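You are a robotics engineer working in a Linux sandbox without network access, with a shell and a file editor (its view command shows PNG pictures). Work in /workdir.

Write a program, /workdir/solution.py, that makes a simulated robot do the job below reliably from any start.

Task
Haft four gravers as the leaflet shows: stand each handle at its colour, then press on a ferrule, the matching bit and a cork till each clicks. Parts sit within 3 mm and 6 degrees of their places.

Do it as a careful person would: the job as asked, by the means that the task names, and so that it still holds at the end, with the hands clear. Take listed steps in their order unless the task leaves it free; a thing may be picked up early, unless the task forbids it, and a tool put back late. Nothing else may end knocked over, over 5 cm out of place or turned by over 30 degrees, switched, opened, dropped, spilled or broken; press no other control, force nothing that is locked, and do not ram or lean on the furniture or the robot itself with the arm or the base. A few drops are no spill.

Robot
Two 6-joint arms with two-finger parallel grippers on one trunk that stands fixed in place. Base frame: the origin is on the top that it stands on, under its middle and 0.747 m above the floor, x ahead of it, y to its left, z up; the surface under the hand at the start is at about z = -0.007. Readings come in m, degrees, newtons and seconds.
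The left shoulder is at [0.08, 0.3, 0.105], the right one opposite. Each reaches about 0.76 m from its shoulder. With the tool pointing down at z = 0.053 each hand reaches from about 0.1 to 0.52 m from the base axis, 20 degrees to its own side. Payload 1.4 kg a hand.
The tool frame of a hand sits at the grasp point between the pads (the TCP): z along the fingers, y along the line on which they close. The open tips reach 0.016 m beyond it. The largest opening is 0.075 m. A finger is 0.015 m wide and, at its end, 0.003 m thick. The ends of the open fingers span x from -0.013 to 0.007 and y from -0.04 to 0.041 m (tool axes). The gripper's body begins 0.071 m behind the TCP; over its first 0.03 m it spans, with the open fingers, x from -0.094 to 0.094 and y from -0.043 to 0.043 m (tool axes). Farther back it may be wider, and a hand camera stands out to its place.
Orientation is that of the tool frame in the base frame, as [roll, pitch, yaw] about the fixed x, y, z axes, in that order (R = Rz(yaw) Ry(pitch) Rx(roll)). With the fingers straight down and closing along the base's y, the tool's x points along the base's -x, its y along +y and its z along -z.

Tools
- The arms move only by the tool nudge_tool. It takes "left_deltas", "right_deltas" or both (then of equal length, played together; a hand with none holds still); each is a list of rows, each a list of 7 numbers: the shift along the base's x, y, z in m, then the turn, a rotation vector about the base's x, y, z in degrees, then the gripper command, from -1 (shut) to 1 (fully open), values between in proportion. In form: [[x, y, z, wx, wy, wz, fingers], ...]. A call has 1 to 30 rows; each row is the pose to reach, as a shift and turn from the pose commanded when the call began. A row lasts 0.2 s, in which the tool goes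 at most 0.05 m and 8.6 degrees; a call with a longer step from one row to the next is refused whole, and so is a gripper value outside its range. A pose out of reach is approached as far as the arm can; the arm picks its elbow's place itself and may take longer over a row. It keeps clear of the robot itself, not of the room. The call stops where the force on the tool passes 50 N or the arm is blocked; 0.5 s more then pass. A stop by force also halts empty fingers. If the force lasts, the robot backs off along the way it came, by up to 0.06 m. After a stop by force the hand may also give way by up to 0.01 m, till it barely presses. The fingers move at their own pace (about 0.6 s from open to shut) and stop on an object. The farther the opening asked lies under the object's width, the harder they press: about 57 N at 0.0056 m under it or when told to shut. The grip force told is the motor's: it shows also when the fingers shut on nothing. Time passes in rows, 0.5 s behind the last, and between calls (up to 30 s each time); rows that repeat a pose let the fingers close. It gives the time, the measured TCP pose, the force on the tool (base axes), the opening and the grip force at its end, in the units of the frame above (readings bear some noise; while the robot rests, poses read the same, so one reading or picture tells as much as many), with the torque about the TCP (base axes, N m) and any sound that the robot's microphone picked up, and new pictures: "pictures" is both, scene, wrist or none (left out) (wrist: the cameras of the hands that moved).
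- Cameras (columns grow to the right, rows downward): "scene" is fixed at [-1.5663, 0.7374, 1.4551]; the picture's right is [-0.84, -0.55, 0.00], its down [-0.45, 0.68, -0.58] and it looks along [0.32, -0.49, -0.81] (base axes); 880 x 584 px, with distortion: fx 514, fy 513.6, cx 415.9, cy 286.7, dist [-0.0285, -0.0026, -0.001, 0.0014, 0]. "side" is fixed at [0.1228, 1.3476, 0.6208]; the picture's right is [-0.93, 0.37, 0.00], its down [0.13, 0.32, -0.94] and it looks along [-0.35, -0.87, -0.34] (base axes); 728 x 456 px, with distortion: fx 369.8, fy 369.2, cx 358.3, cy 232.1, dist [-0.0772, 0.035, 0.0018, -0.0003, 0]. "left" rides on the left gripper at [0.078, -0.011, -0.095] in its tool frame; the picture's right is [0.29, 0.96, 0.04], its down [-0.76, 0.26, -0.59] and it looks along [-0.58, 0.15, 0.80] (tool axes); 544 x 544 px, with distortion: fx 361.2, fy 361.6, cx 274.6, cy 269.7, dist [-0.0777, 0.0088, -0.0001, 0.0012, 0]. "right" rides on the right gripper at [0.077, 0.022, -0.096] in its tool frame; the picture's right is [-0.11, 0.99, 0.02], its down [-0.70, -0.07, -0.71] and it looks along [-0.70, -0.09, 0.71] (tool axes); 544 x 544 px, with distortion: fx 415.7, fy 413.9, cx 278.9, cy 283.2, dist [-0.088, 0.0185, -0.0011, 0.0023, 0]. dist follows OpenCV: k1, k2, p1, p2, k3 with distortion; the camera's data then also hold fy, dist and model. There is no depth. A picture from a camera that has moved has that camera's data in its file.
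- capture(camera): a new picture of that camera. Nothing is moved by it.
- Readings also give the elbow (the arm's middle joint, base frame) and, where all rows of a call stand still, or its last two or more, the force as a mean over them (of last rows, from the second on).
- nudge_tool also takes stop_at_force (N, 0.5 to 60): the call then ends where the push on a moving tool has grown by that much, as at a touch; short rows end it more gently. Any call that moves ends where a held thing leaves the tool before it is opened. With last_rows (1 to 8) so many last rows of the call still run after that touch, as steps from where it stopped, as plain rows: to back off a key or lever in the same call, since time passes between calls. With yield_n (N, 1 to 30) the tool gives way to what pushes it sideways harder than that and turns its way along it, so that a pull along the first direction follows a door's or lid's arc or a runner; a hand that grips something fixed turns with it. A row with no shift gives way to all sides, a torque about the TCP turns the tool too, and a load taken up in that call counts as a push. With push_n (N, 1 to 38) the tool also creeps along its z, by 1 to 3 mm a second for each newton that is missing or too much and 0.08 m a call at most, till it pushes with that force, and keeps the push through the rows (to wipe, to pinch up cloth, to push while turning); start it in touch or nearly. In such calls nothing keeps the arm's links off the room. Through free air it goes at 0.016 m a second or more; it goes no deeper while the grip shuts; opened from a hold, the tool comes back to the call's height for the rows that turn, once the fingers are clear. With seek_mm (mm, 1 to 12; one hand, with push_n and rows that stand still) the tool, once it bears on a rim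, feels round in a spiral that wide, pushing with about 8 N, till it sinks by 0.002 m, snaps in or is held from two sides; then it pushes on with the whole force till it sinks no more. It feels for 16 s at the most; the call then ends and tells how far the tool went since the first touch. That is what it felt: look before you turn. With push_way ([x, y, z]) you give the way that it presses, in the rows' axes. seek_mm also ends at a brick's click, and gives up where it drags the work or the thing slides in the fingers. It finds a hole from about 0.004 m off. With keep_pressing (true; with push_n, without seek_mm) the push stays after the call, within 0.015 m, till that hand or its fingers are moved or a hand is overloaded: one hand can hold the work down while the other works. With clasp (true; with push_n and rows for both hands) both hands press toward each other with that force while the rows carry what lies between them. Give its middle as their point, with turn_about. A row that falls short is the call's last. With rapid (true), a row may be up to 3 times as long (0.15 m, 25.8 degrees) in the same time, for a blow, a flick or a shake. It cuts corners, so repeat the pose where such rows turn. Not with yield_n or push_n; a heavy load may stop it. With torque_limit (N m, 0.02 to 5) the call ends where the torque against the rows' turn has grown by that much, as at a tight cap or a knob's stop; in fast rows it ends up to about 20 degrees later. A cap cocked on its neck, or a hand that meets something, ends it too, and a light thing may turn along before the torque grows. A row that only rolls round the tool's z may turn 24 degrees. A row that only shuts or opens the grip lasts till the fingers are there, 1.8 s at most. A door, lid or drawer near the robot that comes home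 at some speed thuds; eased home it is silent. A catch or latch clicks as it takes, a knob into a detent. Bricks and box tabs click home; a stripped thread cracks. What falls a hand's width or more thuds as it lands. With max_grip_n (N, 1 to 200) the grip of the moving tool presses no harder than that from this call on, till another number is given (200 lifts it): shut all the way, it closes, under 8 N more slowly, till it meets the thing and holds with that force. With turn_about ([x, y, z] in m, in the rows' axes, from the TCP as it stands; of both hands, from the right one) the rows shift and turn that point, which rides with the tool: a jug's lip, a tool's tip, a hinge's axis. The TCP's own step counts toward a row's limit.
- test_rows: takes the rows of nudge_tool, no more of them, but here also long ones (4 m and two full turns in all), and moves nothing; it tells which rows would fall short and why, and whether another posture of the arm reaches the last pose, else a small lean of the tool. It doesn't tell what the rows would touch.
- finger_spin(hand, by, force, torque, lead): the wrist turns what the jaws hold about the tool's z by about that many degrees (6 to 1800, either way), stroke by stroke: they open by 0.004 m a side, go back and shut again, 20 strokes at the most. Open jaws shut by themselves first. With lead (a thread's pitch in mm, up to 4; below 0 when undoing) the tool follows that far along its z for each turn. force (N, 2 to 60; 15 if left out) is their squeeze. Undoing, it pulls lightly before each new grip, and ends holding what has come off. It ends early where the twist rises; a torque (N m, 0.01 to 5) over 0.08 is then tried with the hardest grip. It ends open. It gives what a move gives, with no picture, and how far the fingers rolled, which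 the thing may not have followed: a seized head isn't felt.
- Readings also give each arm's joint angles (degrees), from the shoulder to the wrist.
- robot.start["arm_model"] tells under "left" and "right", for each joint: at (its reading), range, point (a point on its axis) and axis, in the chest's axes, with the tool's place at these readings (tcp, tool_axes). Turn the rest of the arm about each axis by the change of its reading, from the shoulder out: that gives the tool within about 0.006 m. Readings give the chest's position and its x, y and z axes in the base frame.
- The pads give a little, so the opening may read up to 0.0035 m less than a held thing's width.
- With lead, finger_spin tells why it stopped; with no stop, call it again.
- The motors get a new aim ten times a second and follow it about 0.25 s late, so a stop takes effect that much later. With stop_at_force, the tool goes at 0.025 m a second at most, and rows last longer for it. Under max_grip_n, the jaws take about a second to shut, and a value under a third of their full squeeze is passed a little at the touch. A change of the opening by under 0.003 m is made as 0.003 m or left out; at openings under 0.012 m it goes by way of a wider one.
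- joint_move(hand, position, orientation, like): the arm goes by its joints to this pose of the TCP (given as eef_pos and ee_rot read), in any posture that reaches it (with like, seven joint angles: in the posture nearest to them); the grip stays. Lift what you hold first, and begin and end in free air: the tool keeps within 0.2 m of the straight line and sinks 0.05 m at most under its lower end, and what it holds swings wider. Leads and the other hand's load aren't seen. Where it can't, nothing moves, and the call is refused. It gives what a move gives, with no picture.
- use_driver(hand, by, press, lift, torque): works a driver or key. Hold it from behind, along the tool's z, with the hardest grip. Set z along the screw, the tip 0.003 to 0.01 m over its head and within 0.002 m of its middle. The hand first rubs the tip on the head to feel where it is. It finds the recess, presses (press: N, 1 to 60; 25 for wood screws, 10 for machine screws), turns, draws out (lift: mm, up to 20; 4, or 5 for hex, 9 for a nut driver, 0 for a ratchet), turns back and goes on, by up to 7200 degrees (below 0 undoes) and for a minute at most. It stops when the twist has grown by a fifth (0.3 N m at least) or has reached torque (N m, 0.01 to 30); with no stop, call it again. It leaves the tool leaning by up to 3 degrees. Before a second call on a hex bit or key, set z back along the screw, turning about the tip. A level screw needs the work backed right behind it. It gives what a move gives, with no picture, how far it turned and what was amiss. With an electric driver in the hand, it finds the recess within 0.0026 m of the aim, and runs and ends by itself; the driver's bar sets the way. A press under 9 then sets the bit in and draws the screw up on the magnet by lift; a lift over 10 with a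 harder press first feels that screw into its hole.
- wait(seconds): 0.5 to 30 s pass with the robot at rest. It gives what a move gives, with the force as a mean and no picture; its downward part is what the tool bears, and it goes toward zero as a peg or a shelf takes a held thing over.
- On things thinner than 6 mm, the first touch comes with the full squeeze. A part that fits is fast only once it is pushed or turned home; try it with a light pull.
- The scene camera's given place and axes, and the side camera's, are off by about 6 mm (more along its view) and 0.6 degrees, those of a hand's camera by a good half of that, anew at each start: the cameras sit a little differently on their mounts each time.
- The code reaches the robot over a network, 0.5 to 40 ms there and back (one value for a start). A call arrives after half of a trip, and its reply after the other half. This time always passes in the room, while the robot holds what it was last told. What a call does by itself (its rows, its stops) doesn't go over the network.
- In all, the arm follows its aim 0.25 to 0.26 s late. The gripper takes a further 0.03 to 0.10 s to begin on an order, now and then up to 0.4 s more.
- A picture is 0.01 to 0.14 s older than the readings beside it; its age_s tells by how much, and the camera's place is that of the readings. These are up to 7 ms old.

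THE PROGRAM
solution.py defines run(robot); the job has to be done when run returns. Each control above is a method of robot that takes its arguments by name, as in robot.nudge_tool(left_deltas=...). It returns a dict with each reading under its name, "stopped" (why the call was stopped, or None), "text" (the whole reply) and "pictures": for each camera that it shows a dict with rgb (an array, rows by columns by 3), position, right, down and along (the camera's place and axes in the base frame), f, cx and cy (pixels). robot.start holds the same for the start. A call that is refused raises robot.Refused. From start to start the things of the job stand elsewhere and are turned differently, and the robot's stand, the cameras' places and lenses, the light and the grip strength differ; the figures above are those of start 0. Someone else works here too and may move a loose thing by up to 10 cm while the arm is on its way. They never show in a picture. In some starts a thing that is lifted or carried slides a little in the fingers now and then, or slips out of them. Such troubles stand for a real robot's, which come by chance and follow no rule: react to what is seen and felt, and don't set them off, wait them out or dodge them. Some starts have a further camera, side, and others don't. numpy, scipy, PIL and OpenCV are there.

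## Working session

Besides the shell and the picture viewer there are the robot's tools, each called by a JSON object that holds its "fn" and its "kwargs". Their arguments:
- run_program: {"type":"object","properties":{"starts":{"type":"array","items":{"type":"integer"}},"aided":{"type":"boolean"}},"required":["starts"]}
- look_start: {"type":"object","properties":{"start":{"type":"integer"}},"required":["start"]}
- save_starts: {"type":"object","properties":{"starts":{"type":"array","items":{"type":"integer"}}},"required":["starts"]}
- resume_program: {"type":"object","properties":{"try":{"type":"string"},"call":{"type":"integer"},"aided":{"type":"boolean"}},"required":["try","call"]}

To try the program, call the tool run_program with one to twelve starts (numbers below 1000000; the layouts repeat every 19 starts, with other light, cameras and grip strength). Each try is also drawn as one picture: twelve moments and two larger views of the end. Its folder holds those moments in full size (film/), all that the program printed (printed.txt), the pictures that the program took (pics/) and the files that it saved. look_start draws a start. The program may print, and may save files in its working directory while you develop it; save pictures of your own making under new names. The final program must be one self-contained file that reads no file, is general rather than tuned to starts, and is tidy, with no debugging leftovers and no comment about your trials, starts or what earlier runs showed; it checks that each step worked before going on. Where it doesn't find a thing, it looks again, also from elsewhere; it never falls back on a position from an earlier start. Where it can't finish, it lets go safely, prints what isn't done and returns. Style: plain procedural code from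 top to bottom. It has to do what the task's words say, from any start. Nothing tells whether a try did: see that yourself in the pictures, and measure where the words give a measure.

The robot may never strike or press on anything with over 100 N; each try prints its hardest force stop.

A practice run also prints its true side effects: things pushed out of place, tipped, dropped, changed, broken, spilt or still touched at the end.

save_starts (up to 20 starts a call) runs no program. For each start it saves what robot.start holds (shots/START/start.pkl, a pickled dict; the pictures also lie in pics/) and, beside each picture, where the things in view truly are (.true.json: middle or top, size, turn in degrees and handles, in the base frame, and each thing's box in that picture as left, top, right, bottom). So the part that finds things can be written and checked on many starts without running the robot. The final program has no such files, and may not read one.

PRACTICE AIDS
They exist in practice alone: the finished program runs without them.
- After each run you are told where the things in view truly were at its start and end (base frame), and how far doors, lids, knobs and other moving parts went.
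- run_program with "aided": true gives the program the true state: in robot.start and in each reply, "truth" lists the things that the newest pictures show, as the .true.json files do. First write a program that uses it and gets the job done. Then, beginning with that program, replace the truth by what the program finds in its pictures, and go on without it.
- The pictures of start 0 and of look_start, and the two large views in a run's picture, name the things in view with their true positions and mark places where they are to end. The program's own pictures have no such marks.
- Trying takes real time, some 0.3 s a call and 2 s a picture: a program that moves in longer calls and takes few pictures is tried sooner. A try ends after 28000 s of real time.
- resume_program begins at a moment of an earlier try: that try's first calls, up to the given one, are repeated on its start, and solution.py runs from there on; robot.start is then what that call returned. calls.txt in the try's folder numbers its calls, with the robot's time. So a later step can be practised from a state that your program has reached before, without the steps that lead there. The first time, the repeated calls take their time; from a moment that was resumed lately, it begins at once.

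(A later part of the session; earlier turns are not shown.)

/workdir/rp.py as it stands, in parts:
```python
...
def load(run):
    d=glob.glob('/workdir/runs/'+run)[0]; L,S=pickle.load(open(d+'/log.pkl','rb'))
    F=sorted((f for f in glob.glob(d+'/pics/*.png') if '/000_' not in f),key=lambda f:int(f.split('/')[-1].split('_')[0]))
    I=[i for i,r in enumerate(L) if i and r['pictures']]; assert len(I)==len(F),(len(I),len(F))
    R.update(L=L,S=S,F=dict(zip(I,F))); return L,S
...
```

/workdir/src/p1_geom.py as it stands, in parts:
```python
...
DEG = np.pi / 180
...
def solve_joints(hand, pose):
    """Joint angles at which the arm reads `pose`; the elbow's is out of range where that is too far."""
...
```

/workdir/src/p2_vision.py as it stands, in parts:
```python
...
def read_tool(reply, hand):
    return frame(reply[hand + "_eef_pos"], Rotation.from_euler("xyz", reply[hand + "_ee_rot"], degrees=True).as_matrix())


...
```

View /workdir/v/m.png

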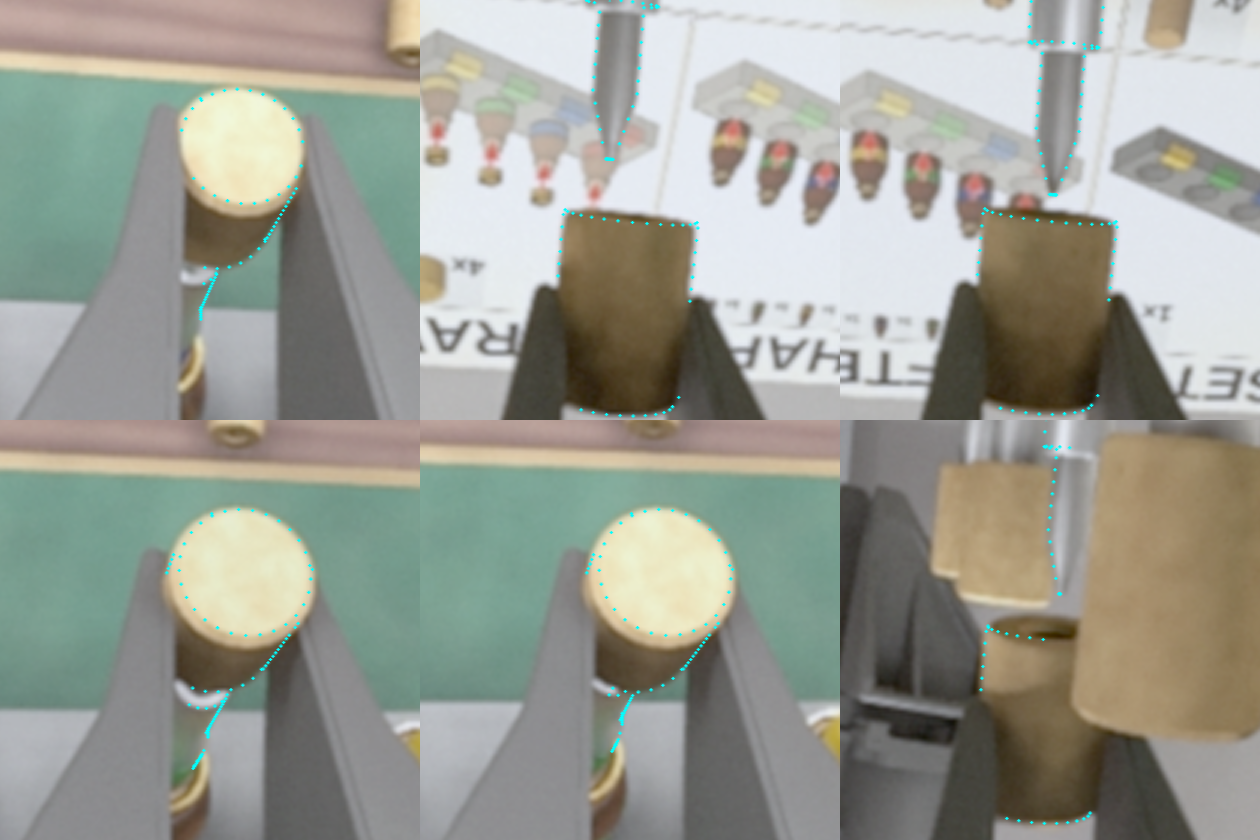

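```bash
cd /workdir && cat src/p5_motion.py
```

```text
# ---------------------------------------------------------------- moving
# Friction holds each joint back from its aim by bias + lag * (direction of its last motion).

def begin(robot):
    job.clear()
    job.update(robot=robot, mm=MM, holder_known=False, sockets=[None] * 4, stacks=[[], [], [], []], failures=[], clicks=0,
               random=np.random.default_rng(0),
               parts=[dict(kind=kind, colour=colour if shape["band"] else None, pose=None, last=None, sought=False, home=None, foreseen=None)
                      for kind, shape in SHAPES.items() for colour in COLOURS])
    for hand in SIDE:
        tool, picture = read_tool(robot.start, hand), robot.start["pictures"][hand]
        axes = Rotation.from_matrix(np.c_[picture["right"], picture["down"], picture["along"]]).as_matrix()
        joints = solve_joints(hand, tool)
        job[hand] = dict(joints=joints, aim=joints, way=np.zeros(6), bias=np.zeros(6), lag=JOINT_LAG.copy(),
                         opening=FULL_OPENING, width=robot.start[hand + "_width"], held=None, caught=False, gain=np.ones(3),
                         errors=np.zeros((6, 6)), mount=np.linalg.inv(tool) @ frame(picture["position"], axes))


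def send(hand, aims, **options):
    """Play a row for each joint aim. Tells whether all were played, and nothing slipped out of the fingers."""
    arm = job[hand]
    grip = float(np.clip(2 * arm["opening"] / FULL_OPENING - 1, -1, 1))
    steps = [arm["aim"]]
    for aim in aims:
        twist = twist_between(*arm_chain(hand, [steps[-1], aim])[0])
        count = max(np.linalg.norm(twist[:3]) / 0.048, np.linalg.norm(twist[3:]) / (8.2 * DEG))
        steps += list(np.linspace(steps[-1], aim, 2 + int(count))[1:])
    for first in range(1, len(steps), 30):
        start, *poses = arm_chain(hand, steps[first - 1:first + 30])[0]
        rows = [(twist_between(start, pose) / np.repeat([1, DEG], 3)).tolist() + [grip] for pose in poses]
        try:
            reply = job["reply"] = job["robot"].nudge_tool(**{hand + "_deltas": rows}, **options)
        except job["robot"].Refused:
            return False
        joints = solve_joints(hand, read_tool(reply, hand))
        fell_short = re.search(r"out of reach.*?row (\d+)", reply["text"])
        played = int(fell_short[1]) - 1 if fell_short else len(rows)
        arm.update(joints=joints, aim=steps[first - 1 + played], width=reply[hand + "_width"],
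                   way=np.clip(arm["way"] + (joints - arm["joints"]) / (0.15 * DEG), -1, 1))
        job["clicks"] += "snap" in str(reply.get("heard"))
        arm["caught"] |= "left the tool" in str(reply["stopped"])
        slipped = arm["held"] and arm["width"] < 2 * MM
        if reply["stopped"]:
            arm.update(aim=joints, bias=np.zeros(6))
        if slipped:
            lose(let_go(hand))
        if slipped or reply["stopped"] or fell_short:
            return False
    return True


def lead_along(hand, path):
    """Aims that make the joints follow `path` in spite of their friction."""
    arm = job[hand]
    pending = np.clip(arm["aim"] - arm["joints"] - arm["bias"], -1.5 * arm["lag"], 1.5 * arm["lag"])
    if np.abs(path[-1] - arm["joints"]).max() > 1.5 * DEG:
        pending *= 0
    lead, last, aims = np.zeros(6), arm["joints"], []
    for joints in path:
        way = np.sign(joints - last) * (np.abs(joints - last) > JOINT_STEP)
        lead = np.where(way, way * np.maximum(arm["lag"], way * pending), lead)
        last = np.where(way, joints, last)
        aims.append(np.where(lead, joints, last) + arm["bias"] + lead)
    return aims


def follow(hand, path):
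    """Go through free air along a path of joint readings, and learn the joints' friction from where it ends."""
    arm = job[hand]
    before, aims = arm["joints"], lead_along(hand, path)
    if not send(hand, aims + aims[-1:]):
        arm["aim"] = arm["joints"] + arm["bias"]
        return False
    asked, moved = np.abs(path - before).max(0) > JOINT_STEP, arm["joints"] - before
    way = np.sign(np.where(asked, aims[-1] - path[-1] - arm["bias"], moved))
    short = (arm["aim"] - arm["joints"] - arm["bias"]) * way - arm["lag"]
    short = np.clip(short, -JOINT_LAG, JOINT_LAG) * (np.abs(moved) > 0.2 * DEG)
    arm.update(lag=np.clip(arm["lag"] + 0.12 * short, 0.3 * JOINT_LAG, 3 * JOINT_LAG),
               bias=arm["bias"] + 0.07 * short * way, aim=arm["aim"] - 0.07 * short * way)
    return True


def tool_pose(hand):
    return true_tool(hand, job[hand]["joints"], job[hand]["way"])


def paced(hand, corners, step):
    """Rows along the straight joint paths between `corners`, at most `step` long, with a soft start and end."""
    fine = np.vstack([np.linspace(a, b, 40) for a, b in zip(corners, corners[1:])])
    poses = arm_chain(hand, fine)[0]
    angles = Rotation.from_matrix(poses[1:, :3, :3] @ np.swapaxes(poses[:-1, :3, :3], 1, 2)).magnitude()
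    way = np.r_[0, np.cumsum(np.maximum(np.linalg.norm(np.diff(poses[:, :3, 3], axis=0), axis=1), 0.3 * angles) + 1e-9)]
    speeds = np.ones(1)
    while speeds.sum() * step / 3 < way[-1]:
        count = np.arange(1, len(speeds) + 2)
        speeds = np.minimum(3, np.minimum(count, count[::-1]))
    marks = np.cumsum(speeds) / speeds.sum() * way[-1]
    return np.stack([np.interp(marks, way, column) for column in fine.T], 1)


def straight_path(hand, pose):
    """Joint readings that take the tool along a straight line to `pose`."""
    arm = job[hand]
    start = tool_pose(hand)
    path = joints_for(hand, nudged(start, np.linspace(0, 1, 7)[1:, None] * twist_between(start, pose)))
    play = arm["errors"][5]
    ahead = path - arm["joints"] - play * arm["way"]
    return [arm["joints"], *(path - play * np.clip(arm["way"] + ahead / (0.05 * DEG), -1, 1))]


def reach(hand, pose, step=20 * MM, within=None):
    """Go straight to `pose`, and correct till the tool is `within` that distance of it."""
    for _ in range(1 if within is None else 3):
        path = straight_path(hand, pose)
        if joint_room(np.array(path[1:])).min() < 0 or not follow(hand, paced(hand, path, step)):
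            return False
        if within is None or is_near(tool_pose(hand), pose, within, within / 0.03):
            break
    return True


def trim(hand, local, goal, within):
    """Bring the tool's point `local` over `goal` by the wrist, which makes the finest steps."""
    arm = job[hand]
    for attempt in range(8):
        point = carry(tool_pose(hand), local)
        slopes = jacobian(hand, arm["joints"], point)[:3] * [0, 1, 0, 1, 1, 0]
        turns = np.linalg.solve(slopes.T @ slopes + 0.015 ** 2 * np.eye(6), slopes.T @ (goal - point))
        height, turns[1] = -slopes[2, 1] * turns[1], 0
        turns *= np.linalg.norm(slopes * turns, axis=0) > within * (1 + 0.12 * attempt)
        if not turns.any():
            return
        if height < 2.5 * MM:
            turns[1] = (GAP - height) / slopes[2, 1]
        follow(hand, [arm["joints"] + turns])


def lower(hand, local, height):
    """Lower the tool's point `local` to this height by the shoulder alone, which keeps it on its line."""
    joints, point = job[hand]["joints"], carry(tool_pose(hand), local)
    angle = (height - point[2]) / min(jacobian(hand, joints, point)[2, 1], -0.1)
    aims = lead_along(hand, np.linspace(joints, joints + angle * np.eye(6)[1], 7)[1:])
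    return send(hand, aims + aims[-1:])


def push(hand, point, force, shift=np.zeros(3)):
    """Press straight down with `force` at `point`, as it would be after this shift."""
    arm = job[hand]
    slopes = jacobian(hand, arm["joints"], point)
    per_metre = np.linalg.inv(slopes)[:, :3]
    aim = (arm["joints"] + arm["bias"] + per_metre @ shift - force * slopes[2] / JOINT_STIFFNESS
           + arm["lag"] * np.tanh(2 * per_metre @ unit(shift - 3 * MM * UP * (force > 0))))
    aims = paced(hand, [arm["aim"], np.clip(aim, JOINT_LOW, JOINT_HIGH)], 12 * MM)
    return send(hand, [*aims, aims[-1], aims[-1]])


def set_fingers(hand, opening):
    job[hand]["opening"] = opening
    send(hand, [job[hand]["aim"]] * 4)


def photograph(hand):
    arm = job[hand]
    send(hand, [arm["aim"]], pictures="wrist")
    view = make_view(job["reply"], hand)
    view["image"] *= arm["gain"]
    arm["view"] = dict(view, joints=arm["joints"], way=arm["way"])
    return arm["view"]


def let_go(hand):
    """Count the held part as lying where it now is."""
    arm = job[hand]
    part, arm["held"] = arm["held"], None
    part["pose"] = tool_pose(hand) @ arm["hold"]
    return part


def lose(part):
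    part.update(pose=None, last=part["pose"][:3, 3], sought=False)
    job["stacks"] = [[other for other in stack if other is not part] for stack in job["stacks"]]
```

```bash
cd /workdir && cat src/p1_geom.py
```

```text
"""Haft four gravers: handles into the holder, then ferrules, bits and corks onto them.

Every picture of a hand camera is located against the edges of the parts board. These
fixes train a model of each arm's error, and the parts are measured by fitting their
turned profiles to the pictures. Lengths are in metres and angles in radians, but the
shape tables are in millimetres; the parts' common size factor is measured at the start.
"""
import re

import cv2
import numpy as np
from scipy.optimize import linear_sum_assignment
from scipy.sparse.csgraph import dijkstra
from scipy.spatial.transform import Rotation

MM = 0.001
DEG = np.pi / 180
UP = np.array([0.0, 0.0, 1.0])
SIDE = {"left": 1, "right": -1}
OTHER = {"left": "right", "right": "left"}
COLOURS = ("red", "blue", "green", "yellow")

# The arm: joints are base, shoulder, elbow, wrist pitch, wrist yaw and roll.
ARM_FOOT = np.array([0.06, 0.3, 0.105])
SHOULDER_OUT, UPPER_ARM, FOREARM, FOREARM_RISE, WRIST_LINK = 0.02, 0.264, 0.245, 0.06, 0.074
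WRIST_TO_TCP = np.array([0.044, 0.0, 0.1663])
JOINT_LOW = np.array([-100, -80, 32, -86, 4, -116]) * DEG
JOINT_HIGH = np.array([110, 110, 173, 87.5, 176, 116]) * DEG
JOINT_LAG = np.array([0.17, 0.68, 0.55, 0.62, 0.48, 0.3]) * DEG
JOINT_STEP = np.array([0.08, 0.12, 0.18, 0.06, 0.06, 0.2]) * DEG
JOINT_STIFFNESS = np.array([80, 80, 80, 10, 10, 10])
ARM_MASSES = np.array([0.95, 0.45, 0.75, 0.6])
ERROR_SPREAD = np.array([[2, 2, 2, 7, 12, 4], [4, 4, 4, 20, 20, 20], [15, 15, 15, 35, 35, 35],
                         [4, 4, 4, 10, 10, 10], [0.1, 2, 2, 3, 3, 3], [3, 1, 1, 1, 2, 2]]) / 1000
JOINT_LEVER = np.array([0.4, 0.4, 0.35, 0.27, 0.2, 0.12])
PARKED = np.array([-20, -12, 106, 76, 90, 0]) * DEG
SURVEY = np.array([[12, 0, 94, 84, 108, -78], [38, 0, 94, 84, 110, -55], [62, 16, 78, 84, 110, -35],
                   [55, 12, 81, 82, 93, 35], [38, -15, 108, 86, 90, 8], [11, -15, 107, 68, 61, -53]]) * DEG
FULL_OPENING, SPARE_OPENINGS = 0.075, (12 * MM, 6 * MM)
TRAVEL_ROOM, HEADROOM = 25 * MM, 0.58
REGRIP_COST, MOST_SETBACKS, SEARCH_VIEWS = 4, 36, 8
GAP, MOST_FORCE, TAMP_OPENING = 6 * MM, 42, 15
# Where to aim a part that has not gone in: along and across the camera's view, in units of its leeway.
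AIM_OFFSETS = np.array([[0, 0], [0, 0], [1, 0], [-1, 0], [0, 0.7], [0, -0.7]])

# A finger, by tool z: its thickness and the x of its slanted edge. Its straight edge is at FINGER_FRONT.
FINGER_Z = np.array([-57, -50, -39, -11, 16]) * MM
FINGER_THICK = np.array([32, 28, 19.5, 7.6, 2.6]) * MM
FINGER_BACK = np.array([-98, -98, -57, -29.5, -5]) * MM
FINGER_FRONT = 7 * MM
FINGER_TIP, TIP_CORNERS = np.array([1, 0, 16]) * MM, np.array([[5.5, 0, 16], [-4.5, 0, 15]]) * MM
# Points of the pads at which a part's axis may cross them, or meet them if it is held by its ends.
PAD_POINTS = np.array([[0.5, 0, 11], [0.5, 0, 12.8], [4, 0, 13.3], [-2, 0, 13.3]]) * MM
END_POINTS = np.array([[0.5, 0, 11], [4, 0, 13.3], [7, 0, 16], [0.5, 0, 17], [8, 0, 11]]) * MM
# Its outline as the hand's camera sees it: x, distance outward from the pad, z.
FINGER_OUTLINE = np.array([[6.7, 19.7, -40], [6.8, 7.6, -11.2], [7, 2.6, 15.95], [6.05, 0.05, 16.15],
                           [-5.9, -0.3, 14.8], [-50, 2.15, -34.4]])

# The board's frame has its origin on the felt's middle, x away from the robot and y to its left.
BOARD_HALF, FELT_HALF, BOARD_THICK, RIM_DROP = (111.0, 241.5), (105.4, 235.9), 11.7, 0.64
HOLDER_X, HOLDER_HALF_Y, HOLDER_TOP = (-29.3, 28.8), 108.2, 25.05
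SOCKET_X, SOCKET_PITCH, SOCKET_RADIUS = 4.7, 53.2, 15.35
HOLDER_GREY = np.array([130.0, 133.0, 138.0])
TAB_X, TAB_HALF_Y = -15.45, 14.6
RACK_HALF_X, RACK_Y, RACK_TOP = 96.7, (-206.9, -179.85), 20.25
LEAFLET_HALF, LEAFLET_LENGTH, LEAFLET_SLOPE, LEAFLET_LIFT = 0.2104, 0.297, 60 * DEG, 0.0055

# Turned parts, foot at z = 0. "wall" is the outer profile (z, r), "rims" the circles that show as
# edges, "band" the coloured stretch, "bore" the hole's mouth (z, r) and "hull" the cylinders round
# the part (z, z, r). Its foot meets the graver at "mouth" over the felt and is home at "seat";
# "leeway" is about how far off it still goes in, "press" the force it may need, "grips" are the
# heights at which it may be held, and "sharp" is how well its edges show.
SHAPES = {
    "handle": dict(wall=[(0, 14.2), (1, 14.8), (18, 14.8), (31.5, 14.8), (36, 14.3), (41, 12.9), (46, 10.8),
                         (50, 9.3), (53, 9.4), (56, 10.1), (56.1, 7.1), (66.8, 7.1), (67.5, 6.6)],
                   rims=[(0.7, 14.7), (56, 10.1), (56.1, 7.1), (67.1, 7.0)], band=(18, 31.5), bore=(66.5, 3.2),
                   hull=[(0, 40, 14.8), (40, 56.1, 11), (56.1, 67.5, 7.1)], mouth=HOLDER_TOP, seat=8.1,
                   leeway=1.5, press=0, grips=(29, 16, 63.5), sharp=1),
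    "ferrule": dict(wall=[(0, 9.2), (11, 9.2)], rims=[(0, 9.15), (11, 9.2), (11, 7.85)], band=None, bore=None,
                    hull=[(0, 11, 9.3)], mouth=75.6, seat=64.2, leeway=0.7, press=29, grips=(5.5, 7.5, 9), sharp=0.95),
    "bit": dict(wall=[(0, 2.7), (18, 2.85), (18.1, 5.7), (25.5, 5.8), (41, 5.8), (51, 4.45), (74.7, 4.3),
                      (74.8, 2.55), (85, 2.6), (92.8, 0.5)],
                rims=[(0, 2.55), (18.1, 5.7), (74.7, 4.2), (92.8, 0.4)], band=(25.5, 38.5), bore=None,
                hull=[(0, 18, 2.7), (18, 47, 5.7), (47, 92.8, 4.3)], mouth=75.6, seat=57.6,
                leeway=1.1, press=25, grips=(58, 67, 30), sharp=0.85),
    "cork": dict(wall=[(0, 8.15), (21.8, 8.15), (23.2, 7.45)], rims=[(0.25, 8), (23.2, 7.45)], band=None, bore=None,
                 hull=[(0, 23.2, 8.15)], mouth=150.4, seat=132.3, leeway=2.2, press=20, grips=(12, 17, 7), sharp=1),
}
# How the logarithms of red, green and blue change on leaving each colour.
LEAVING = {"red": (-2, 1.5, 0.5), "blue": (2, 0, -2), "green": (1.5, -3, 1.5), "yellow": (-1, -1.5, 2.5),
           None: (0, 0, 0)}
# Hues as log(red / green) and log(blue / green), and how far each may stray.
HUES = {"red": (1.0, -0.05, 0.25, 0.25), "blue": (-0.4, 0.57, 0.25, 0.25), "green": (-0.72, -0.82, 0.2, 0.25),
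        "yellow": (0.2, -1.4, 0.18, 0.42), "ferrule": (-0.05, -0.8, 0.2, 0.24), "cork": (0.2, -0.3, 0.12, 0.15),
        "felt": (-0.45, -0.18, 0.22, 0.25), "grey": (0, 0.03, 0.09, 0.11)}
SURE_SHARE, LEAST_SHARE = 0.7, 0.56
CELL = 2.5 * MM
TABLE = np.stack(np.meshgrid(np.arange(0.02, 0.64, CELL), np.arange(-0.52, 0.52, CELL), [0.0], indexing="ij"), -1)[:, :, 0]

job = {}


# ---------------------------------------------------------------- geometry

def unit(v):
    return v / (np.linalg.norm(v, axis=-1, keepdims=True) + 1e-12)


def turn(rotvec):
    return Rotation.from_rotvec(rotvec).as_matrix()


def frame(position, axes=np.eye(3)):
    position = np.asarray(position, float)
    pose = np.zeros(np.broadcast_shapes(position.shape[:-1], axes.shape[:-2]) + (4, 4))
    pose[..., :3, :3], pose[..., :3, 3], pose[..., 3, 3] = axes, position, 1
    return pose


def carry(pose, points):
    """Points (or one point) of the frame `pose` (or of a stack of frames) in the outer frame."""
    points = np.asarray(points, float)
    if points.ndim == 1:
        return pose[..., :3, :3] @ points + pose[..., :3, 3]
    return points @ np.swapaxes(pose[..., :3, :3], -1, -2) + pose[..., None, :3, 3]


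def shifted(pose, shift):
    return frame(pose[..., :3, 3] + shift, pose[..., :3, :3])


def nudged(pose, twist):
    """The pose shifted by twist[:3] and turned about its own origin by twist[3:]."""
    return frame(pose[..., :3, 3] + twist[..., :3], turn(twist[..., 3:]) @ pose[..., :3, :3])


def twist_between(start, end):
    return np.r_[end[:3, 3] - start[:3, 3], Rotation.from_matrix(end[:3, :3] @ start[:3, :3].T).as_rotvec()]


def is_near(pose, other, shift, angle):
    twist = twist_between(pose, other)
    return np.linalg.norm(twist[:3]) < shift and np.linalg.norm(twist[3:]) < angle


def spread(shift, angle):
    """Covariance of a twist from the deviations of its shift and its turn."""
    return np.diag(np.r_[np.ones(3) * shift, np.ones(3) * angle] ** 2)


def level_spread(shift, angle):
    return spread([shift, shift, 1e-5], [1e-4, 1e-4, angle])


def turned_spread(covariance, axes):
    both = np.kron(np.eye(2), axes)
    return both @ covariance @ both.T


def axes_along(axis):
    """Some frame whose z is `axis`."""
    z = unit(np.asarray(axis, float))
    y = unit(np.cross(z, [1, 0, 0]) if abs(z[2]) > 0.7 else np.cross(UP, z))
    return np.c_[np.cross(y, z), y, z]


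def tool_axes(heading, tilt):
    """Fingers closing level and leaning by `tilt` from straight down toward `heading`; the camera trails."""
    heading, tilt = np.broadcast_arrays(heading, tilt)
    angles = np.stack([np.zeros(heading.shape), -tilt, heading], -1)
    return Rotation.from_euler("xyz", angles).as_matrix() * [-1, 1, -1]


def combinations(*values):
    return [grid.ravel() for grid in np.meshgrid(*values, indexing="ij")]


# ---------------------------------------------------------------- the arm's kinematics

def arm_chain(hand, joints):
    """The tool's pose, and a point and the direction of each joint's axis."""
    side = SIDE[hand]
    base, shoulder, elbow, pitch, yaw, roll = np.moveaxis(np.asarray(joints)[..., None], -2, 0)
    out = np.cos(base) * [1, 0, 0] - np.sin(base) * [0, side, 0]
    across = np.cross(UP, out)
    fore = shoulder + elbow - np.pi / 2
    link = np.cos(fore + pitch) * out - np.sin(fore + pitch) * UP
    hinge = np.sin(fore + pitch) * out + np.cos(fore + pitch) * UP
    foot = ARM_FOOT * [1, side, 1] + 0 * out
    p1 = foot + SHOULDER_OUT * out
    p2 = p1 + UPPER_ARM * (np.sin(shoulder) * out + np.cos(shoulder) * UP)
    p3 = (p2 + FOREARM * (np.cos(fore) * out - np.sin(fore) * UP)
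          + FOREARM_RISE * (np.sin(fore) * out + np.cos(fore) * UP))
    wrist = p3 + WRIST_LINK * link
    z = np.sin(yaw) * link - side * np.cos(yaw) * across
    x = -np.cos(roll) * hinge + side * np.sin(roll) * np.cross(z, hinge)
    axes = np.stack([x, np.cross(z, x), z], -1)
    points = np.stack([foot, p1, p2, p3, wrist, wrist], -2)
    directions = np.stack([-side * UP + 0 * out, across, across, across, side * hinge, -side * z], -2)
    return frame(wrist + axes @ WRIST_TO_TCP, axes), points, directions


def solve_joints(hand, pose):
    """Joint angles at which the arm reads `pose`; the elbow's is out of range where that is too far."""
    side = SIDE[hand]
    x, z = pose[..., :3, 0], pose[..., :3, 2]
    wrist = pose[..., :3, 3] - pose[..., :3, :3] @ WRIST_TO_TCP - ARM_FOOT * [1, side, 1]
    out = unit(wrist * [1, 1, 0])
    across = np.cross(UP, out)
    dip = np.arctan2(-z[..., 2], (z * out).sum(-1))
    yaw = np.arccos(np.clip(-side * (z * across).sum(-1), -1, 1))
    hinge = np.sin(dip)[..., None] * out + np.cos(dip)[..., None] * UP
    roll = np.arctan2(side * (x * np.cross(z, hinge)).sum(-1), -(x * hinge).sum(-1))
    reach = (wrist * out).sum(-1) - SHOULDER_OUT - WRIST_LINK * np.cos(dip)
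    height = wrist[..., 2] + WRIST_LINK * np.sin(dip)
    fore = np.hypot(FOREARM, FOREARM_RISE)
    cosine = (reach ** 2 + height ** 2 - UPPER_ARM ** 2 - fore ** 2) / (2 * UPPER_ARM * fore)
    bend = np.arccos(np.clip(cosine, -1, 1))
    shoulder = np.arctan2(reach, height) - np.arctan2(fore * np.sin(bend), UPPER_ARM + fore * np.cos(bend))
    elbow = bend + np.arctan2(FOREARM_RISE, FOREARM)
    base = -side * np.arctan2(out[..., 1], out[..., 0])
    return np.stack([base, shoulder, elbow, dip - shoulder - elbow + np.pi / 2, yaw, roll], -1)


def joint_room(joints):
    return np.minimum(joints - JOINT_LOW, JOINT_HIGH - joints).min(-1)


def jacobian(hand, joints, point):
    """How `point`, riding with the tool, shifts and turns with each joint."""
    _, points, directions = arm_chain(hand, joints)
    return np.swapaxes(np.concatenate([np.cross(directions, point[..., None, :] - points), directions], -1), -1, -2)


# ---------------------------------------------------------------- the things on the table
# A solid is a box (pose, half sizes) widened in its x and y by a radius, so a cylinder is one too.

def length_of(kind):
    return SHAPES[kind]["wall"][-1][0] * job["mm"]


def radius_of(kind):
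    return max(r for _, r in SHAPES[kind]["wall"]) * job["mm"]


def point_on(kind, pose, height):
    """The point of a part's axis `height` mm over its foot. A part's frame lies in its middle."""
    return pose[..., :3, 3] + pose[..., :3, 2] * (height * job["mm"] - length_of(kind) / 2)


def socket_y(index):
    return SOCKET_PITCH * (1.5 - index)


def seat_pose(kind, index):
    foot = carry(job["holder"], np.array([SOCKET_X, socket_y(index), SHAPES[kind]["seat"]]) * job["mm"])
    return frame(foot + length_of(kind) / 2 * UP)


def table_height():
    return job["board"][2, 3] - BOARD_THICK * job["mm"]


def box_solid(pose, spans, scale=1.0):
    low, high = np.array(spans).T * scale
    return pose @ frame((low + high) / 2), (high - low) / 2 - [MM, MM, 0], MM


def rack_solid():
    return box_solid(job["board"], [(-RACK_HALF_X, RACK_HALF_X), RACK_Y, (-50, RACK_TOP)], job["mm"])


def fixed_solids():
    both, mm = np.array([-1, 1]), job["mm"]
    solids = [box_solid(np.eye(4), [2 * both, 2 * both, (-1, table_height())]),
              box_solid(job["board"], [both * BOARD_HALF[0], both * BOARD_HALF[1], (-50, 0)], mm),
              rack_solid(),
              box_solid(job["holder"], [HOLDER_X, both * HOLDER_HALF_Y, (-50, HOLDER_TOP)], mm),
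              box_solid(job["leaflet"], [(-0.01, LEAFLET_LENGTH), both * LEAFLET_HALF, (-0.17, 0.002)]),
              (np.eye(4), 0.8 * UP, 0.05)]
    for side in both:
        foot = frame(ARM_FOOT * [1, side, 0])
        solids += [(foot, 0.21 * UP, 0.05), box_solid(foot, [0.04 * both, 0.1 * both, 0.012 * both])]
    return solids


def part_solids(kind, pose):
    return [(frame(point_on(kind, pose, (low + high) / 2), pose[:3, :3]), (high - low) / 2 * job["mm"] * UP, radius * job["mm"])
            for low, high, radius in SHAPES[kind]["hull"]]


def other_solids(*left_out):
    """The parts whose place is known, but for those left out."""
    return [solid for part in job["parts"] if part["pose"] is not None and not any(part is other for other in left_out)
            for solid in part_solids(part["kind"], part["pose"])]


def distances(solids, points, limit):
    """From each point to the nearest solid, up to `limit`; negative inside."""
    flat = points.reshape(-1, 3)
    nearest = np.full(len(flat), float(limit))
    low, high = flat.min(0, initial=9) - limit, flat.max(0, initial=-9) + limit
    y, z = flat.T[1:].copy()
    for pose, half, radius in solids:
        middle, extent = pose[:3, 3], np.abs(pose[:3, :3]) @ (half + [radius, radius, 0])
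        if (middle + extent > low).all() and (middle - extent < high).all():
            near = np.flatnonzero((z < middle[2] + extent[2] + limit) & (np.abs(y - middle[1]) < extent[1] + limit))
            beyond = np.abs((flat[near] - middle) @ pose[:3, :3]) - half
            side = np.hypot(*np.maximum(beyond[:, :2], 0).T) - radius
            away = np.hypot(np.maximum(side, 0), np.maximum(beyond[:, 2], 0)) + np.minimum(np.maximum(side, beyond[:, 2]), 0)
            nearest[near] = np.minimum(nearest[near], away)
    return nearest.reshape(points.shape[:-1])


def hidden_by(solids, eyes, points, margin=0.0, farthest=0.99):
    """Which lines of sight meet a solid before the `farthest` share of the way to their point."""
    rays = (points - eyes).reshape(-1, 3)
    starts, ways = np.broadcast_to(eyes, (points - eyes).shape).reshape(-1, 3), unit(rays)
    hidden = np.zeros(len(rays), bool)
    for pose, half, radius in solids:
        size, apart = half + [radius, radius, 0] + margin, starts - pose[:3, 3]
        near = np.flatnonzero(np.einsum("ij,ij->i", apart, apart) - np.einsum("ij,ij->i", apart, ways) ** 2 < size @ size)
        if len(near):
            start, ray = apart[near] @ pose[:3, :3], rays[near] @ pose[:3, :3] + 1e-12
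            enter = ((-np.sign(ray) * size - start) / ray).max(1, initial=0)
            leave = ((np.sign(ray) * size - start) / ray).min(1, initial=farthest)
            closest = np.clip(-(start * ray)[:, :2].sum(1) / (ray[:, :2] ** 2).sum(1), enter, leave)
            off_axis = np.linalg.norm((start + closest[:, None] * ray)[:, :2], axis=1)
            hidden[near] |= (enter < leave) & (off_axis < size[0] + half[1])
    return hidden.reshape((points - eyes).shape[:-1])


def ground_height(points, solids):
    """The top of the highest of these level boxes at each point."""
    return np.max([np.where((np.abs((points - pose[:3, 3]) @ pose[:3, :2]) < half[:2] + radius).all(-1), pose[2, 3] + half[2], -1)
                   for pose, half, radius in solids], 0)


def wall_points(kind):
    heights, radii = np.array(SHAPES[kind]["wall"], float).T
    rings = [circle_edges(z * UP, np.interp(z, heights, radii), 12)[:, :3] for z in np.linspace(0, heights[-1], 9)]
    return np.vstack(rings) * job["mm"] - length_of(kind) / 2 * UP


def can_rest(part, pose):
    """Whether the part would be borne on both sides of its middle, and sink into nothing."""
    points = carry(pose, wall_points(part["kind"]))
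    gaps = distances(fixed_solids() + other_solids(part), points, 5 * MM)
    along = (points[gaps < 3 * MM] - pose[:3, 3]) @ unit(pose[:3, 2] * [1, 1, 0])
    in_a_hole = SHAPES[part["kind"]]["band"] and pose[2, 2] > 0.9
    return in_a_hole or (gaps.min() > -3 * MM and along.min(initial=1) < 2 * MM and along.max(initial=-1) > -2 * MM)
```

```bash
cd /workdir && cat > q1.py <<'E'
from rp import *
L,S=load(sys.argv[1]); a,b=int(sys.argv[2]),int(sys.argv[3])
np.set_printoptions(precision=2,suppress=True,linewidth=250)
for i in range(a,b):
    r=L[i]; h=[k[:-7] for k in r['args'] if k.endswith('_deltas')][0]
    nx=L[i+1]['before'][h]; q=solve_joints(h,read_tool(r,h))
    print(i,h[0],len(r['args'][h+'_deltas']),'P' if r['pictures'] else ' ','aim-q',(nx['aim']-q)/DEG,'bias',nx['bias']/DEG,'F',r[h+'_ft_force'],r['stopped'] or '')
print(q/DEG, nx['lag']/DEG)
E
python q1.py 022_start41 538 600; grep -h " HOME " runs/022_start41/say.txt | tail -4 | cut -c1-400; grep -h " JAM " runs/022_start41/say.txt | awk 'length>300' | cut -c1-600
```

```text
538 l 1 P aim-q [-0.18 -1.38 -0.06  0.08 -0.09 -0.03] bias [-0.04 -0.12  0.2  -0.29 -0.   -0.14] F [-0.5, 0.2, -1.0] 
539 l 30   aim-q [0.23 0.79 0.25 1.04 0.69 0.68] bias [-0.04 -0.12  0.2  -0.29 -0.   -0.14] F [0.8, 0.7, 0.0] 
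540 l 8   aim-q [ 0.18  0.51  0.97 -0.09  0.86 -0.19] bias [-0.04 -0.14  0.21 -0.3   0.03 -0.16] F [0.1, 0.7, 0.4] 
541 l 1 P aim-q [ 0.18  0.51  0.97 -0.09  0.86 -0.19] bias [-0.04 -0.14  0.21 -0.3   0.03 -0.16] F [0.2, -0.7, 1.3] 
542 l 4   aim-q [ 0.08  0.32  1.04 -1.31  0.52 -0.22] bias [-0.05 -0.17  0.23 -0.35  0.03 -0.18] F [0.7, 0.7, 1.2] 
543 l 1 P aim-q [ 0.08  0.34  1.01 -1.3   0.52 -0.21] bias [-0.05 -0.17  0.23 -0.35  0.03 -0.18] F [0.4, 0.5, 0.4] 
544 l 2   aim-q [-0.03 -0.11  0.32 -0.2   0.76 -0.23] bias [-0.05 -0.17  0.23 -0.37  0.05 -0.18] F [0.3, 0.2, -0.5] 
545 l 2   aim-q [-0.03 -0.22  0.21 -0.64  0.77 -0.31] bias [-0.05 -0.17  0.23 -0.36  0.07 -0.18] F [-0.7, -0.6, -0.9] 
546 l 7   aim-q [-0.07  0.64  0.27 -0.66  0.04 -0.14] bias [-0.05 -0.17  0.23 -0.36  0.07 -0.18] F [0.8, 2.0, 0.0] 
547 l 5   aim-q [ 0.05  0.58  1.04 -1.22 -0.56 -0.41] bias [-0.05 -0.17  0.23 -0.36  0.07 -0.18] F [-0.4, -0.7, 1.0] 
548 l 4   aim-q [ 0.05  0.75  1.1  -0.59 -0.95 -0.24] bias [-0.05 -0.17  0.23 -0.36  0.07 -0.18] F [-0.4, -0.1, 2.2] 
549 l 4   aim-q [-0.01  1.16  1.5  -0.91 -1.82 -0.53] bias [-0.05 -0.17  0.23 -0.36  0.07 -0.18] F [0.5, 0.1, 3.5] 
550 l 4   aim-q [-0.07  1.28  1.65 -1.04 -2.91 -0.83] bias [-0.05 -0.17  0.23 -0.36  0.07 -0.18] F [0.4, 0.6, 3.1] 
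551 l 6   aim-q [ 0.04  1.9   2.13 -0.88 -5.57 -0.78] bias [-0.05 -0.17  0.23 -0.36  0.07 -0.18] F [-0.3, -1.0, 8.0] 
552 l 7   aim-q [ 0.05  2.91  2.66 -0.38 -9.25 -0.73] bias [-0.05 -0.17  0.23 -0.36  0.07 -0.18] F [0.5, 0.2, 10.8] 
553 l 7   aim-q [ -0.01   3.9    3.35   0.01 -13.02  -1.27] bias [-0.05 -0.17  0.23 -0.36  0.07 -0.18] F [-0.5, 0.5, 15.2] 
554 l 6   aim-q [ -0.03   5.05   3.89   0.41 -16.68  -1.67] bias [-0.05 -0.17  0.23 -0.36  0.07 -0.18] F [0.5, -0.7, 18.4] 
555 l 6   aim-q [ -0.02   5.9    4.23   0.62 -20.83  -1.67] bias [-0.05 -0.17  0.23 -0.36  0.07 -0.18] F [-1.4, -1.0, 22.3] 
556 l 6   aim-q [ -0.07   6.48   5.41   0.06 -24.02  -2.17] bias [-0.05 -0.17  0.23 -0.36  0.07 -0.18] F [0.0, -0.2, 24.6] 
557 l 7   aim-q [ -0.18   7.76   6.     0.42 -28.16  -2.67] bias [-0.05 -0.17  0.23 -0.36  0.07 -0.18] F [0.0, -1.3, 28.5] 
558 l 6   aim-q [0. 0. 0. 0. 0. 0.] bias [0. 0. 0. 0. 0. 0.] F [-0.3, 2.9, 0.2] stopped in row 4 (left hand): the arm was blocked; the commanded pose is now the measured one
559 l 4   aim-q [ 0.28 -0.11  1.35 -0.15  0.96 -0.47] bias [0. 0. 0. 0. 0. 0.] F [-0.7, 0.8, 2.2] 
560 l 1 P aim-q [ 0.27 -0.25  1.54 -0.49  0.94 -0.75] bias [0. 0. 0. 0. 0. 0.] F [-0.3, 1.6, 2.8] 
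561 l 10   aim-q [ 0.81 -1.73  1.04 -1.43  2.69  1.12] bias [ 0.01 -0.05  0.    0.    0.03  0.02] F [-0.6, -1.4, 0.3] 
562 l 6   aim-q [ 1.37 -1.37  0.53 -0.52  4.11  1.8 ] bias [ 0.01 -0.08 -0.01 -0.01  0.07  0.04] F [0.3, -1.9, 0.3] 
563 l 6   aim-q [ 1.32 -1.45  0.17 -0.56  3.65  1.33] bias [ 0.01 -0.08  0.03 -0.01  0.1   0.06] F [-1.0, -1.7, 0.2] 
564 l 1 P aim-q [ 1.28 -1.5   0.22 -0.62  3.65  1.25] bias [ 0.01 -0.08  0.03 -0.01  0.1   0.06] F [-0.2, -0.1, -0.1] 
565 l 5   aim-q [ 1.18 -1.67  0.93 -1.06  3.93  1.1 ] bias [ 0.01 -0.08  0.03 -0.01  0.1   0.08] F [-0.8, -1.7, 0.3] 
566 l 5   aim-q [ 1.18 -1.47  0.78 -0.69  3.81  1.24] bias [ 0.01 -0.08  0.03 -0.03  0.1   0.08] F [0.4, -1.6, 0.7] 
567 l 5   aim-q [ 1.18 -1.49  0.85 -1.04  3.88  1.09] bias [ 0.01 -0.08  0.03 -0.07  0.1   0.08] F [0.9, -0.2, 0.0] 
568 l 1 P aim-q [ 1.15 -1.47  0.84 -1.09  3.88  1.03] bias [ 0.01 -0.08  0.03 -0.07  0.1   0.08] F [0.2, -1.0, -0.3] 
569 l 5   aim-q [ 1.19 -1.51  0.81 -0.87  3.64  0.88] bias [ 0.01 -0.08  0.03 -0.09  0.13  0.1 ] F [0.2, -0.7, -0.1] 
570 l 5   aim-q [ 1.24 -1.43  0.82 -0.84  4.09  1.5 ] bias [ 0.01 -0.08  0.03 -0.09  0.17  0.13] F [-0.3, -1.2, -0.3] 
571 l 5   aim-q [ 1.3  -1.2   0.65 -0.49  4.02  1.52] bias [ 0.01 -0.1   0.03 -0.08  0.17  0.13] F [0.4, -0.6, 1.3] 
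572 l 1 P aim-q [ 1.3  -1.2   0.65 -0.49  4.02  1.52] bias [ 0.01 -0.1   0.03 -0.08  0.17  0.13] F [0.1, -1.5, 0.0] 
573 l 5   aim-q [ 1.19 -1.3   0.25 -0.8   3.84  0.86] bias [ 0.01 -0.1   0.07 -0.13  0.17  0.14] F [0.3, 1.2, -0.6] 
574 l 5   aim-q [ 1.23 -1.23  0.44 -0.44  4.04  1.4 ] bias [ 0.01 -0.1   0.06 -0.11  0.17  0.16] F [-0.8, -0.9, -0.4] 
575 l 5   aim-q [ 1.19 -1.09  0.08 -0.43  3.67  1.08] bias [ 0.01 -0.1   0.06 -0.16  0.2   0.18] F [0.2, 0.7, -0.5] 
576 l 1 P aim-q [ 1.19 -1.09  0.08 -0.43  3.67  1.08] bias [ 0.01 -0.1   0.06 -0.16  0.2   0.18] F [0.9, 0.3, 0.0] 
577 l 5   aim-q [ 1.27 -0.23  0.12 -0.8   3.83  1.01] bias [ 0.01 -0.1   0.1  -0.16  0.2   0.2 ] F [0.2, -0.3, 0.0] 
578 l 5   aim-q [ 1.3  -0.04  0.35 -0.52  3.83  1.16] bias [ 0.01 -0.1   0.09 -0.16  0.2   0.2 ] F [-0.2, 0.6, -0.1] 
579 l 5   aim-q [ 1.3  -0.25  0.18 -0.44  3.93  1.16] bias [ 0.01 -0.14  0.09 -0.2   0.2   0.2 ] F [0.0, -1.2, 0.5] 
580 l 1 P aim-q [ 1.3  -0.25  0.18 -0.44  3.93  1.16] bias [ 0.01 -0.14  0.09 -0.2   0.2   0.2 ] F [0.6, 0.4, 1.4] 
581 l 5   aim-q [ 0.79 -1.39 -0.69  0.42  2.46  0.77] bias [ 0.02 -0.17  0.06 -0.18  0.24  0.22] F [-0.3, 0.1, -1.2] 
582 l 30   aim-q [ 0.8   2.95 -4.42  5.07  0.06  1.42] bias [ 0.02 -0.17  0.06 -0.18  0.24  0.22] F [-0.7, 0.5, -0.3] 
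583 l 21   aim-q [-0.05  0.46  0.41  1.25 -3.63 -0.06] bias [ 0.03 -0.19  0.05 -0.13  0.2   0.2 ] F [0.4, 0.2, 0.5] 
584 l 1 P aim-q [-0.05  0.46  0.41  1.25 -3.63 -0.06] bias [ 0.03 -0.19  0.05 -0.13  0.2   0.2 ] F [0.2, -1.5, 0.5] 
585 l 5   aim-q [-0.04  0.81  0.3   1.95 -2.09 -0.68] bias [ 0.04 -0.18  0.04 -0.09  0.17  0.18] F [-0.8, -0.4, 1.7] 
586 l 5   aim-q [ 0.29  0.82  0.04  2.5  -2.13 -0.68] bias [ 0.04 -0.18  0.04 -0.09  0.17  0.18] F [0.6, 0.2, 1.2] 
587 l 5   aim-q [ 0.34 -0.13 -0.08  2.7  -2.09 -0.98] bias [ 0.04 -0.18  0.04 -0.05  0.17  0.16] F [1.4, -0.6, 0.9] 
588 l 1 P aim-q [ 0.34 -0.13 -0.08  2.7  -2.09 -0.98] bias [ 0.04 -0.18  0.04 -0.05  0.17  0.16] F [0.9, 0.0, -0.2] 
589 l 4   aim-q [ 0.28  0.92 -0.59  2.9  -2.08 -1.39] bias [ 0.04 -0.18  0.04 -0.05  0.17  0.14] F [-0.9, 0.2, -0.4] 
590 l 4   aim-q [ 0.27  0.81 -0.49  2.88 -2.04 -1.07] bias [ 0.04 -0.18  0.04 -0.05  0.17  0.12] F [-0.9, 0.8, 1.3] 
591 l 5   aim-q [ 0.21 -0.14 -0.02  2.53 -2.05 -0.86] bias [ 0.04 -0.18  0.04 -0.    0.17  0.1 ] F [-0.7, 0.2, 1.4] 
592 l 1 P aim-q [ 0.2  -0.04 -0.15  2.8  -2.04 -1.02] bias [ 0.04 -0.18  0.04 -0.    0.17  0.1 ] F [0.3, -1.2, 1.3] 
593 l 5   aim-q [ 0.3  -0.21  0.17  2.43 -2.03 -0.54] bias [ 0.04 -0.18  0.04  0.04  0.17  0.11] F [-1.0, -0.2, 0.6] 
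594 l 5   aim-q [ 0.31 -0.16 -0.03  2.44 -2.03 -0.4 ] bias [ 0.04 -0.18  0.04  0.04  0.17  0.08] F [0.6, 0.7, 0.1] 
595 l 4   aim-q [ 0.29 -0.1  -0.01  2.59 -2.07 -0.9 ] bias [ 0.04 -0.18  0.04  0.04  0.17  0.08] F [-0.3, 0.7, 0.3] 
596 l 1 P aim-q [ 0.29 -0.1  -0.01  2.59 -2.07 -0.9 ] bias [ 0.04 -0.18  0.04  0.04  0.17  0.08] F [0.7, -0.2, 0.9] 
597 l 4   aim-q [ 0.27  0.92 -0.68  2.9  -2.06 -1.36] bias [ 0.04 -0.18  0.04  0.08  0.17  0.06] F [-0.7, -0.3, 0.9] 
598 l 4   aim-q [ 0.16  0.78 -0.52  2.5  -2.06 -1.13] bias [ 0.04 -0.18  0.04  0.13  0.17  0.04] F [-0.9, -0.3, 0.4] 
599 l 4   aim-q [ 0.33 -0.2  -0.01  2.34 -2.03 -0.59] bias [ 0.04 -0.18  0.04  0.17  0.17  0.05] F [0.3, 0.3, 1.0] 
[ 24.9   17.05 102.04  70.82  29.98  83.79] [0.15 0.9  0.4  0.63 0.78 0.75]
524  HOME tilt [0.1 0.2] trim:(-1.6 -0.8 6.4|-1) low:(0.3 0.1 -4.7|-0) 1:(-1.0 -0.7 -10.8|1) 1:(-1.5 -1.3 -16.0|2) 2:(0.8 -0.1 -17.2|3) 3:(0.8 -0.1 -17.2|4) 6*:(1.1 0.1 -18.3|5) 2:(2.7 1.0 -18.2|2) 1:(2.7 1.0 -17.9|2) 0:(2.0 1.1 -17.5|-1)
823  HOME tilt [ 1.4 -1.2] trim:(-3.7 -0.5 3.9|-0) low:(-5.1 -3.3 -6.1|1) 1:(-4.9 -2.6 -15.8|2) 1:(-2.1 -3.4 -16.0|3) 2:(-0.7 -3.9 -16.4|4) 3:(-0.4 -2.8 -16.7|4) 6:(0.0 -0.9 -17.1|7) 10*:(1.0 -3.5 -17.8|12) 4:(1.7 -5.5 -17.4|6) 1:(1.7 -5.5 -17.3|2) 0:(1.3 -5.4 -17.0|-1)
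1046  HOME tilt [0.2 0.6] trim:(-0.7 0.7 7.4|0) low:(-0.6 -0.7 -5.1|1) 1:(1.0 2.3 -15.1|2) 1:(4.6 0.4 -15.7|2) 2:(5.4 -0.4 -16.0|4) 3:(6.1 -0.9 -16.6|4) 6*:(6.1 -0.1 -18.8|6) 2:(5.2 -0.3 -17.7|3) 1:(4.5 -0.8 -17.1|2) 0:(3.7 -0.7 -16.9|1)
1230  HOME tilt [ 0.2 -0.5] trim:(-0.0 1.4 8.3|0) low:(1.6 -1.1 1.0|1) 1:(0.4 1.8 -12.9|0) 1:(1.7 -0.9 -15.0|3) 2:(2.6 -2.0 -15.3|4) 3:(3.2 -2.4 -15.5|4) 6:(4.5 -1.7 -16.2|7) 10*:(5.0 0.1 -18.2|10) 4:(3.5 -2.7 -16.2|4) 1:(2.2 -3.2 -16.1|0) 0:(2.2 -3.1 -16.2|-0)
559  JAM tilt [-0.1 -0.4] trim:(-0.2 0.9 6.8|-1) low:(0.1 0.1 -3.2|0) 1:(-0.1 1.3 -10.5|1) 1:(0.1 0.7 -15.7|2) 2:(0.2 0.8 -16.2|4) 3:(0.4 1.8 -16.7|3) 6:(0.6 3.0 -18.1|8) 10:(1.0 4.1 -18.9|11) 14:(1.4 4.5 -19.3|15) 18:(1.8 5.0 -19.7|18) 22:(1.7 5.7 -21.4|22) 26:(0.8 5.0 -25.1|25) 30:(0.6 4.1 -25.9|28) 34:(-3.3 2.4 -13.4|0) 0:(-0.3 -6.3 -11.8|2)
755  JAM tilt [-0.3 -0.8] trim:(0.1 0.3 2.0|1) low:(0.4 0.2 -3.5|-0) 1:(0.3 1.2 -12.0|0) 1:(3.3 -2.8 -15.7|4) 2:(4.3 -2.5 -15.9|4) 3:(3.6 -2.1 -15.7|4) 6:(2.1 -1.3 -17.3|5) 10:(1.7 -0.3 -18.4|10) 14:(0.9 1.2 -19.3|15) 18:(1.0 3.1 -20.5|18) 22:(-0.3 4.3 -21.8|23) 26:(-1.1 4.3 -26.1|24) 30:(-2.0 4.4 -27.0|29) 34:(-3.0 3.7 -27.6|34) 38:(-1.0 2.1 -17.6|1) 0:(-0.7 -6.1 -14.2|1)
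879  JAM tilt [-1.5 -1.1] trim:(-0.5 3.0 14.8|-0) low:(-0.2 1.1 -0.9|-0) 1:(0.0 1.5 -10.7|0) 1:(-0.6 0.5 -13.0|1) 2:(-0.5 -0.1 -13.4|2) 3:(-0.8 -1.1 -14.0|3) 6:(-2.2 -1.7 -15.5|7) 10:(-3.6 -1.8 -17.0|10) 14:(-5.0 -2.1 -18.2|12) 18:(-7.2 -3.3 -19.3|19) 22:(-8.2 -3.4 -21.3|22) 26:(-9.8 -5.7 -23.1|25) 30:(-10.3 -6.1 -27.2|30) 34:(-20.3 -6.4 -13.8|1) 0:(-11.2 -7.2 -13.6|5)
```

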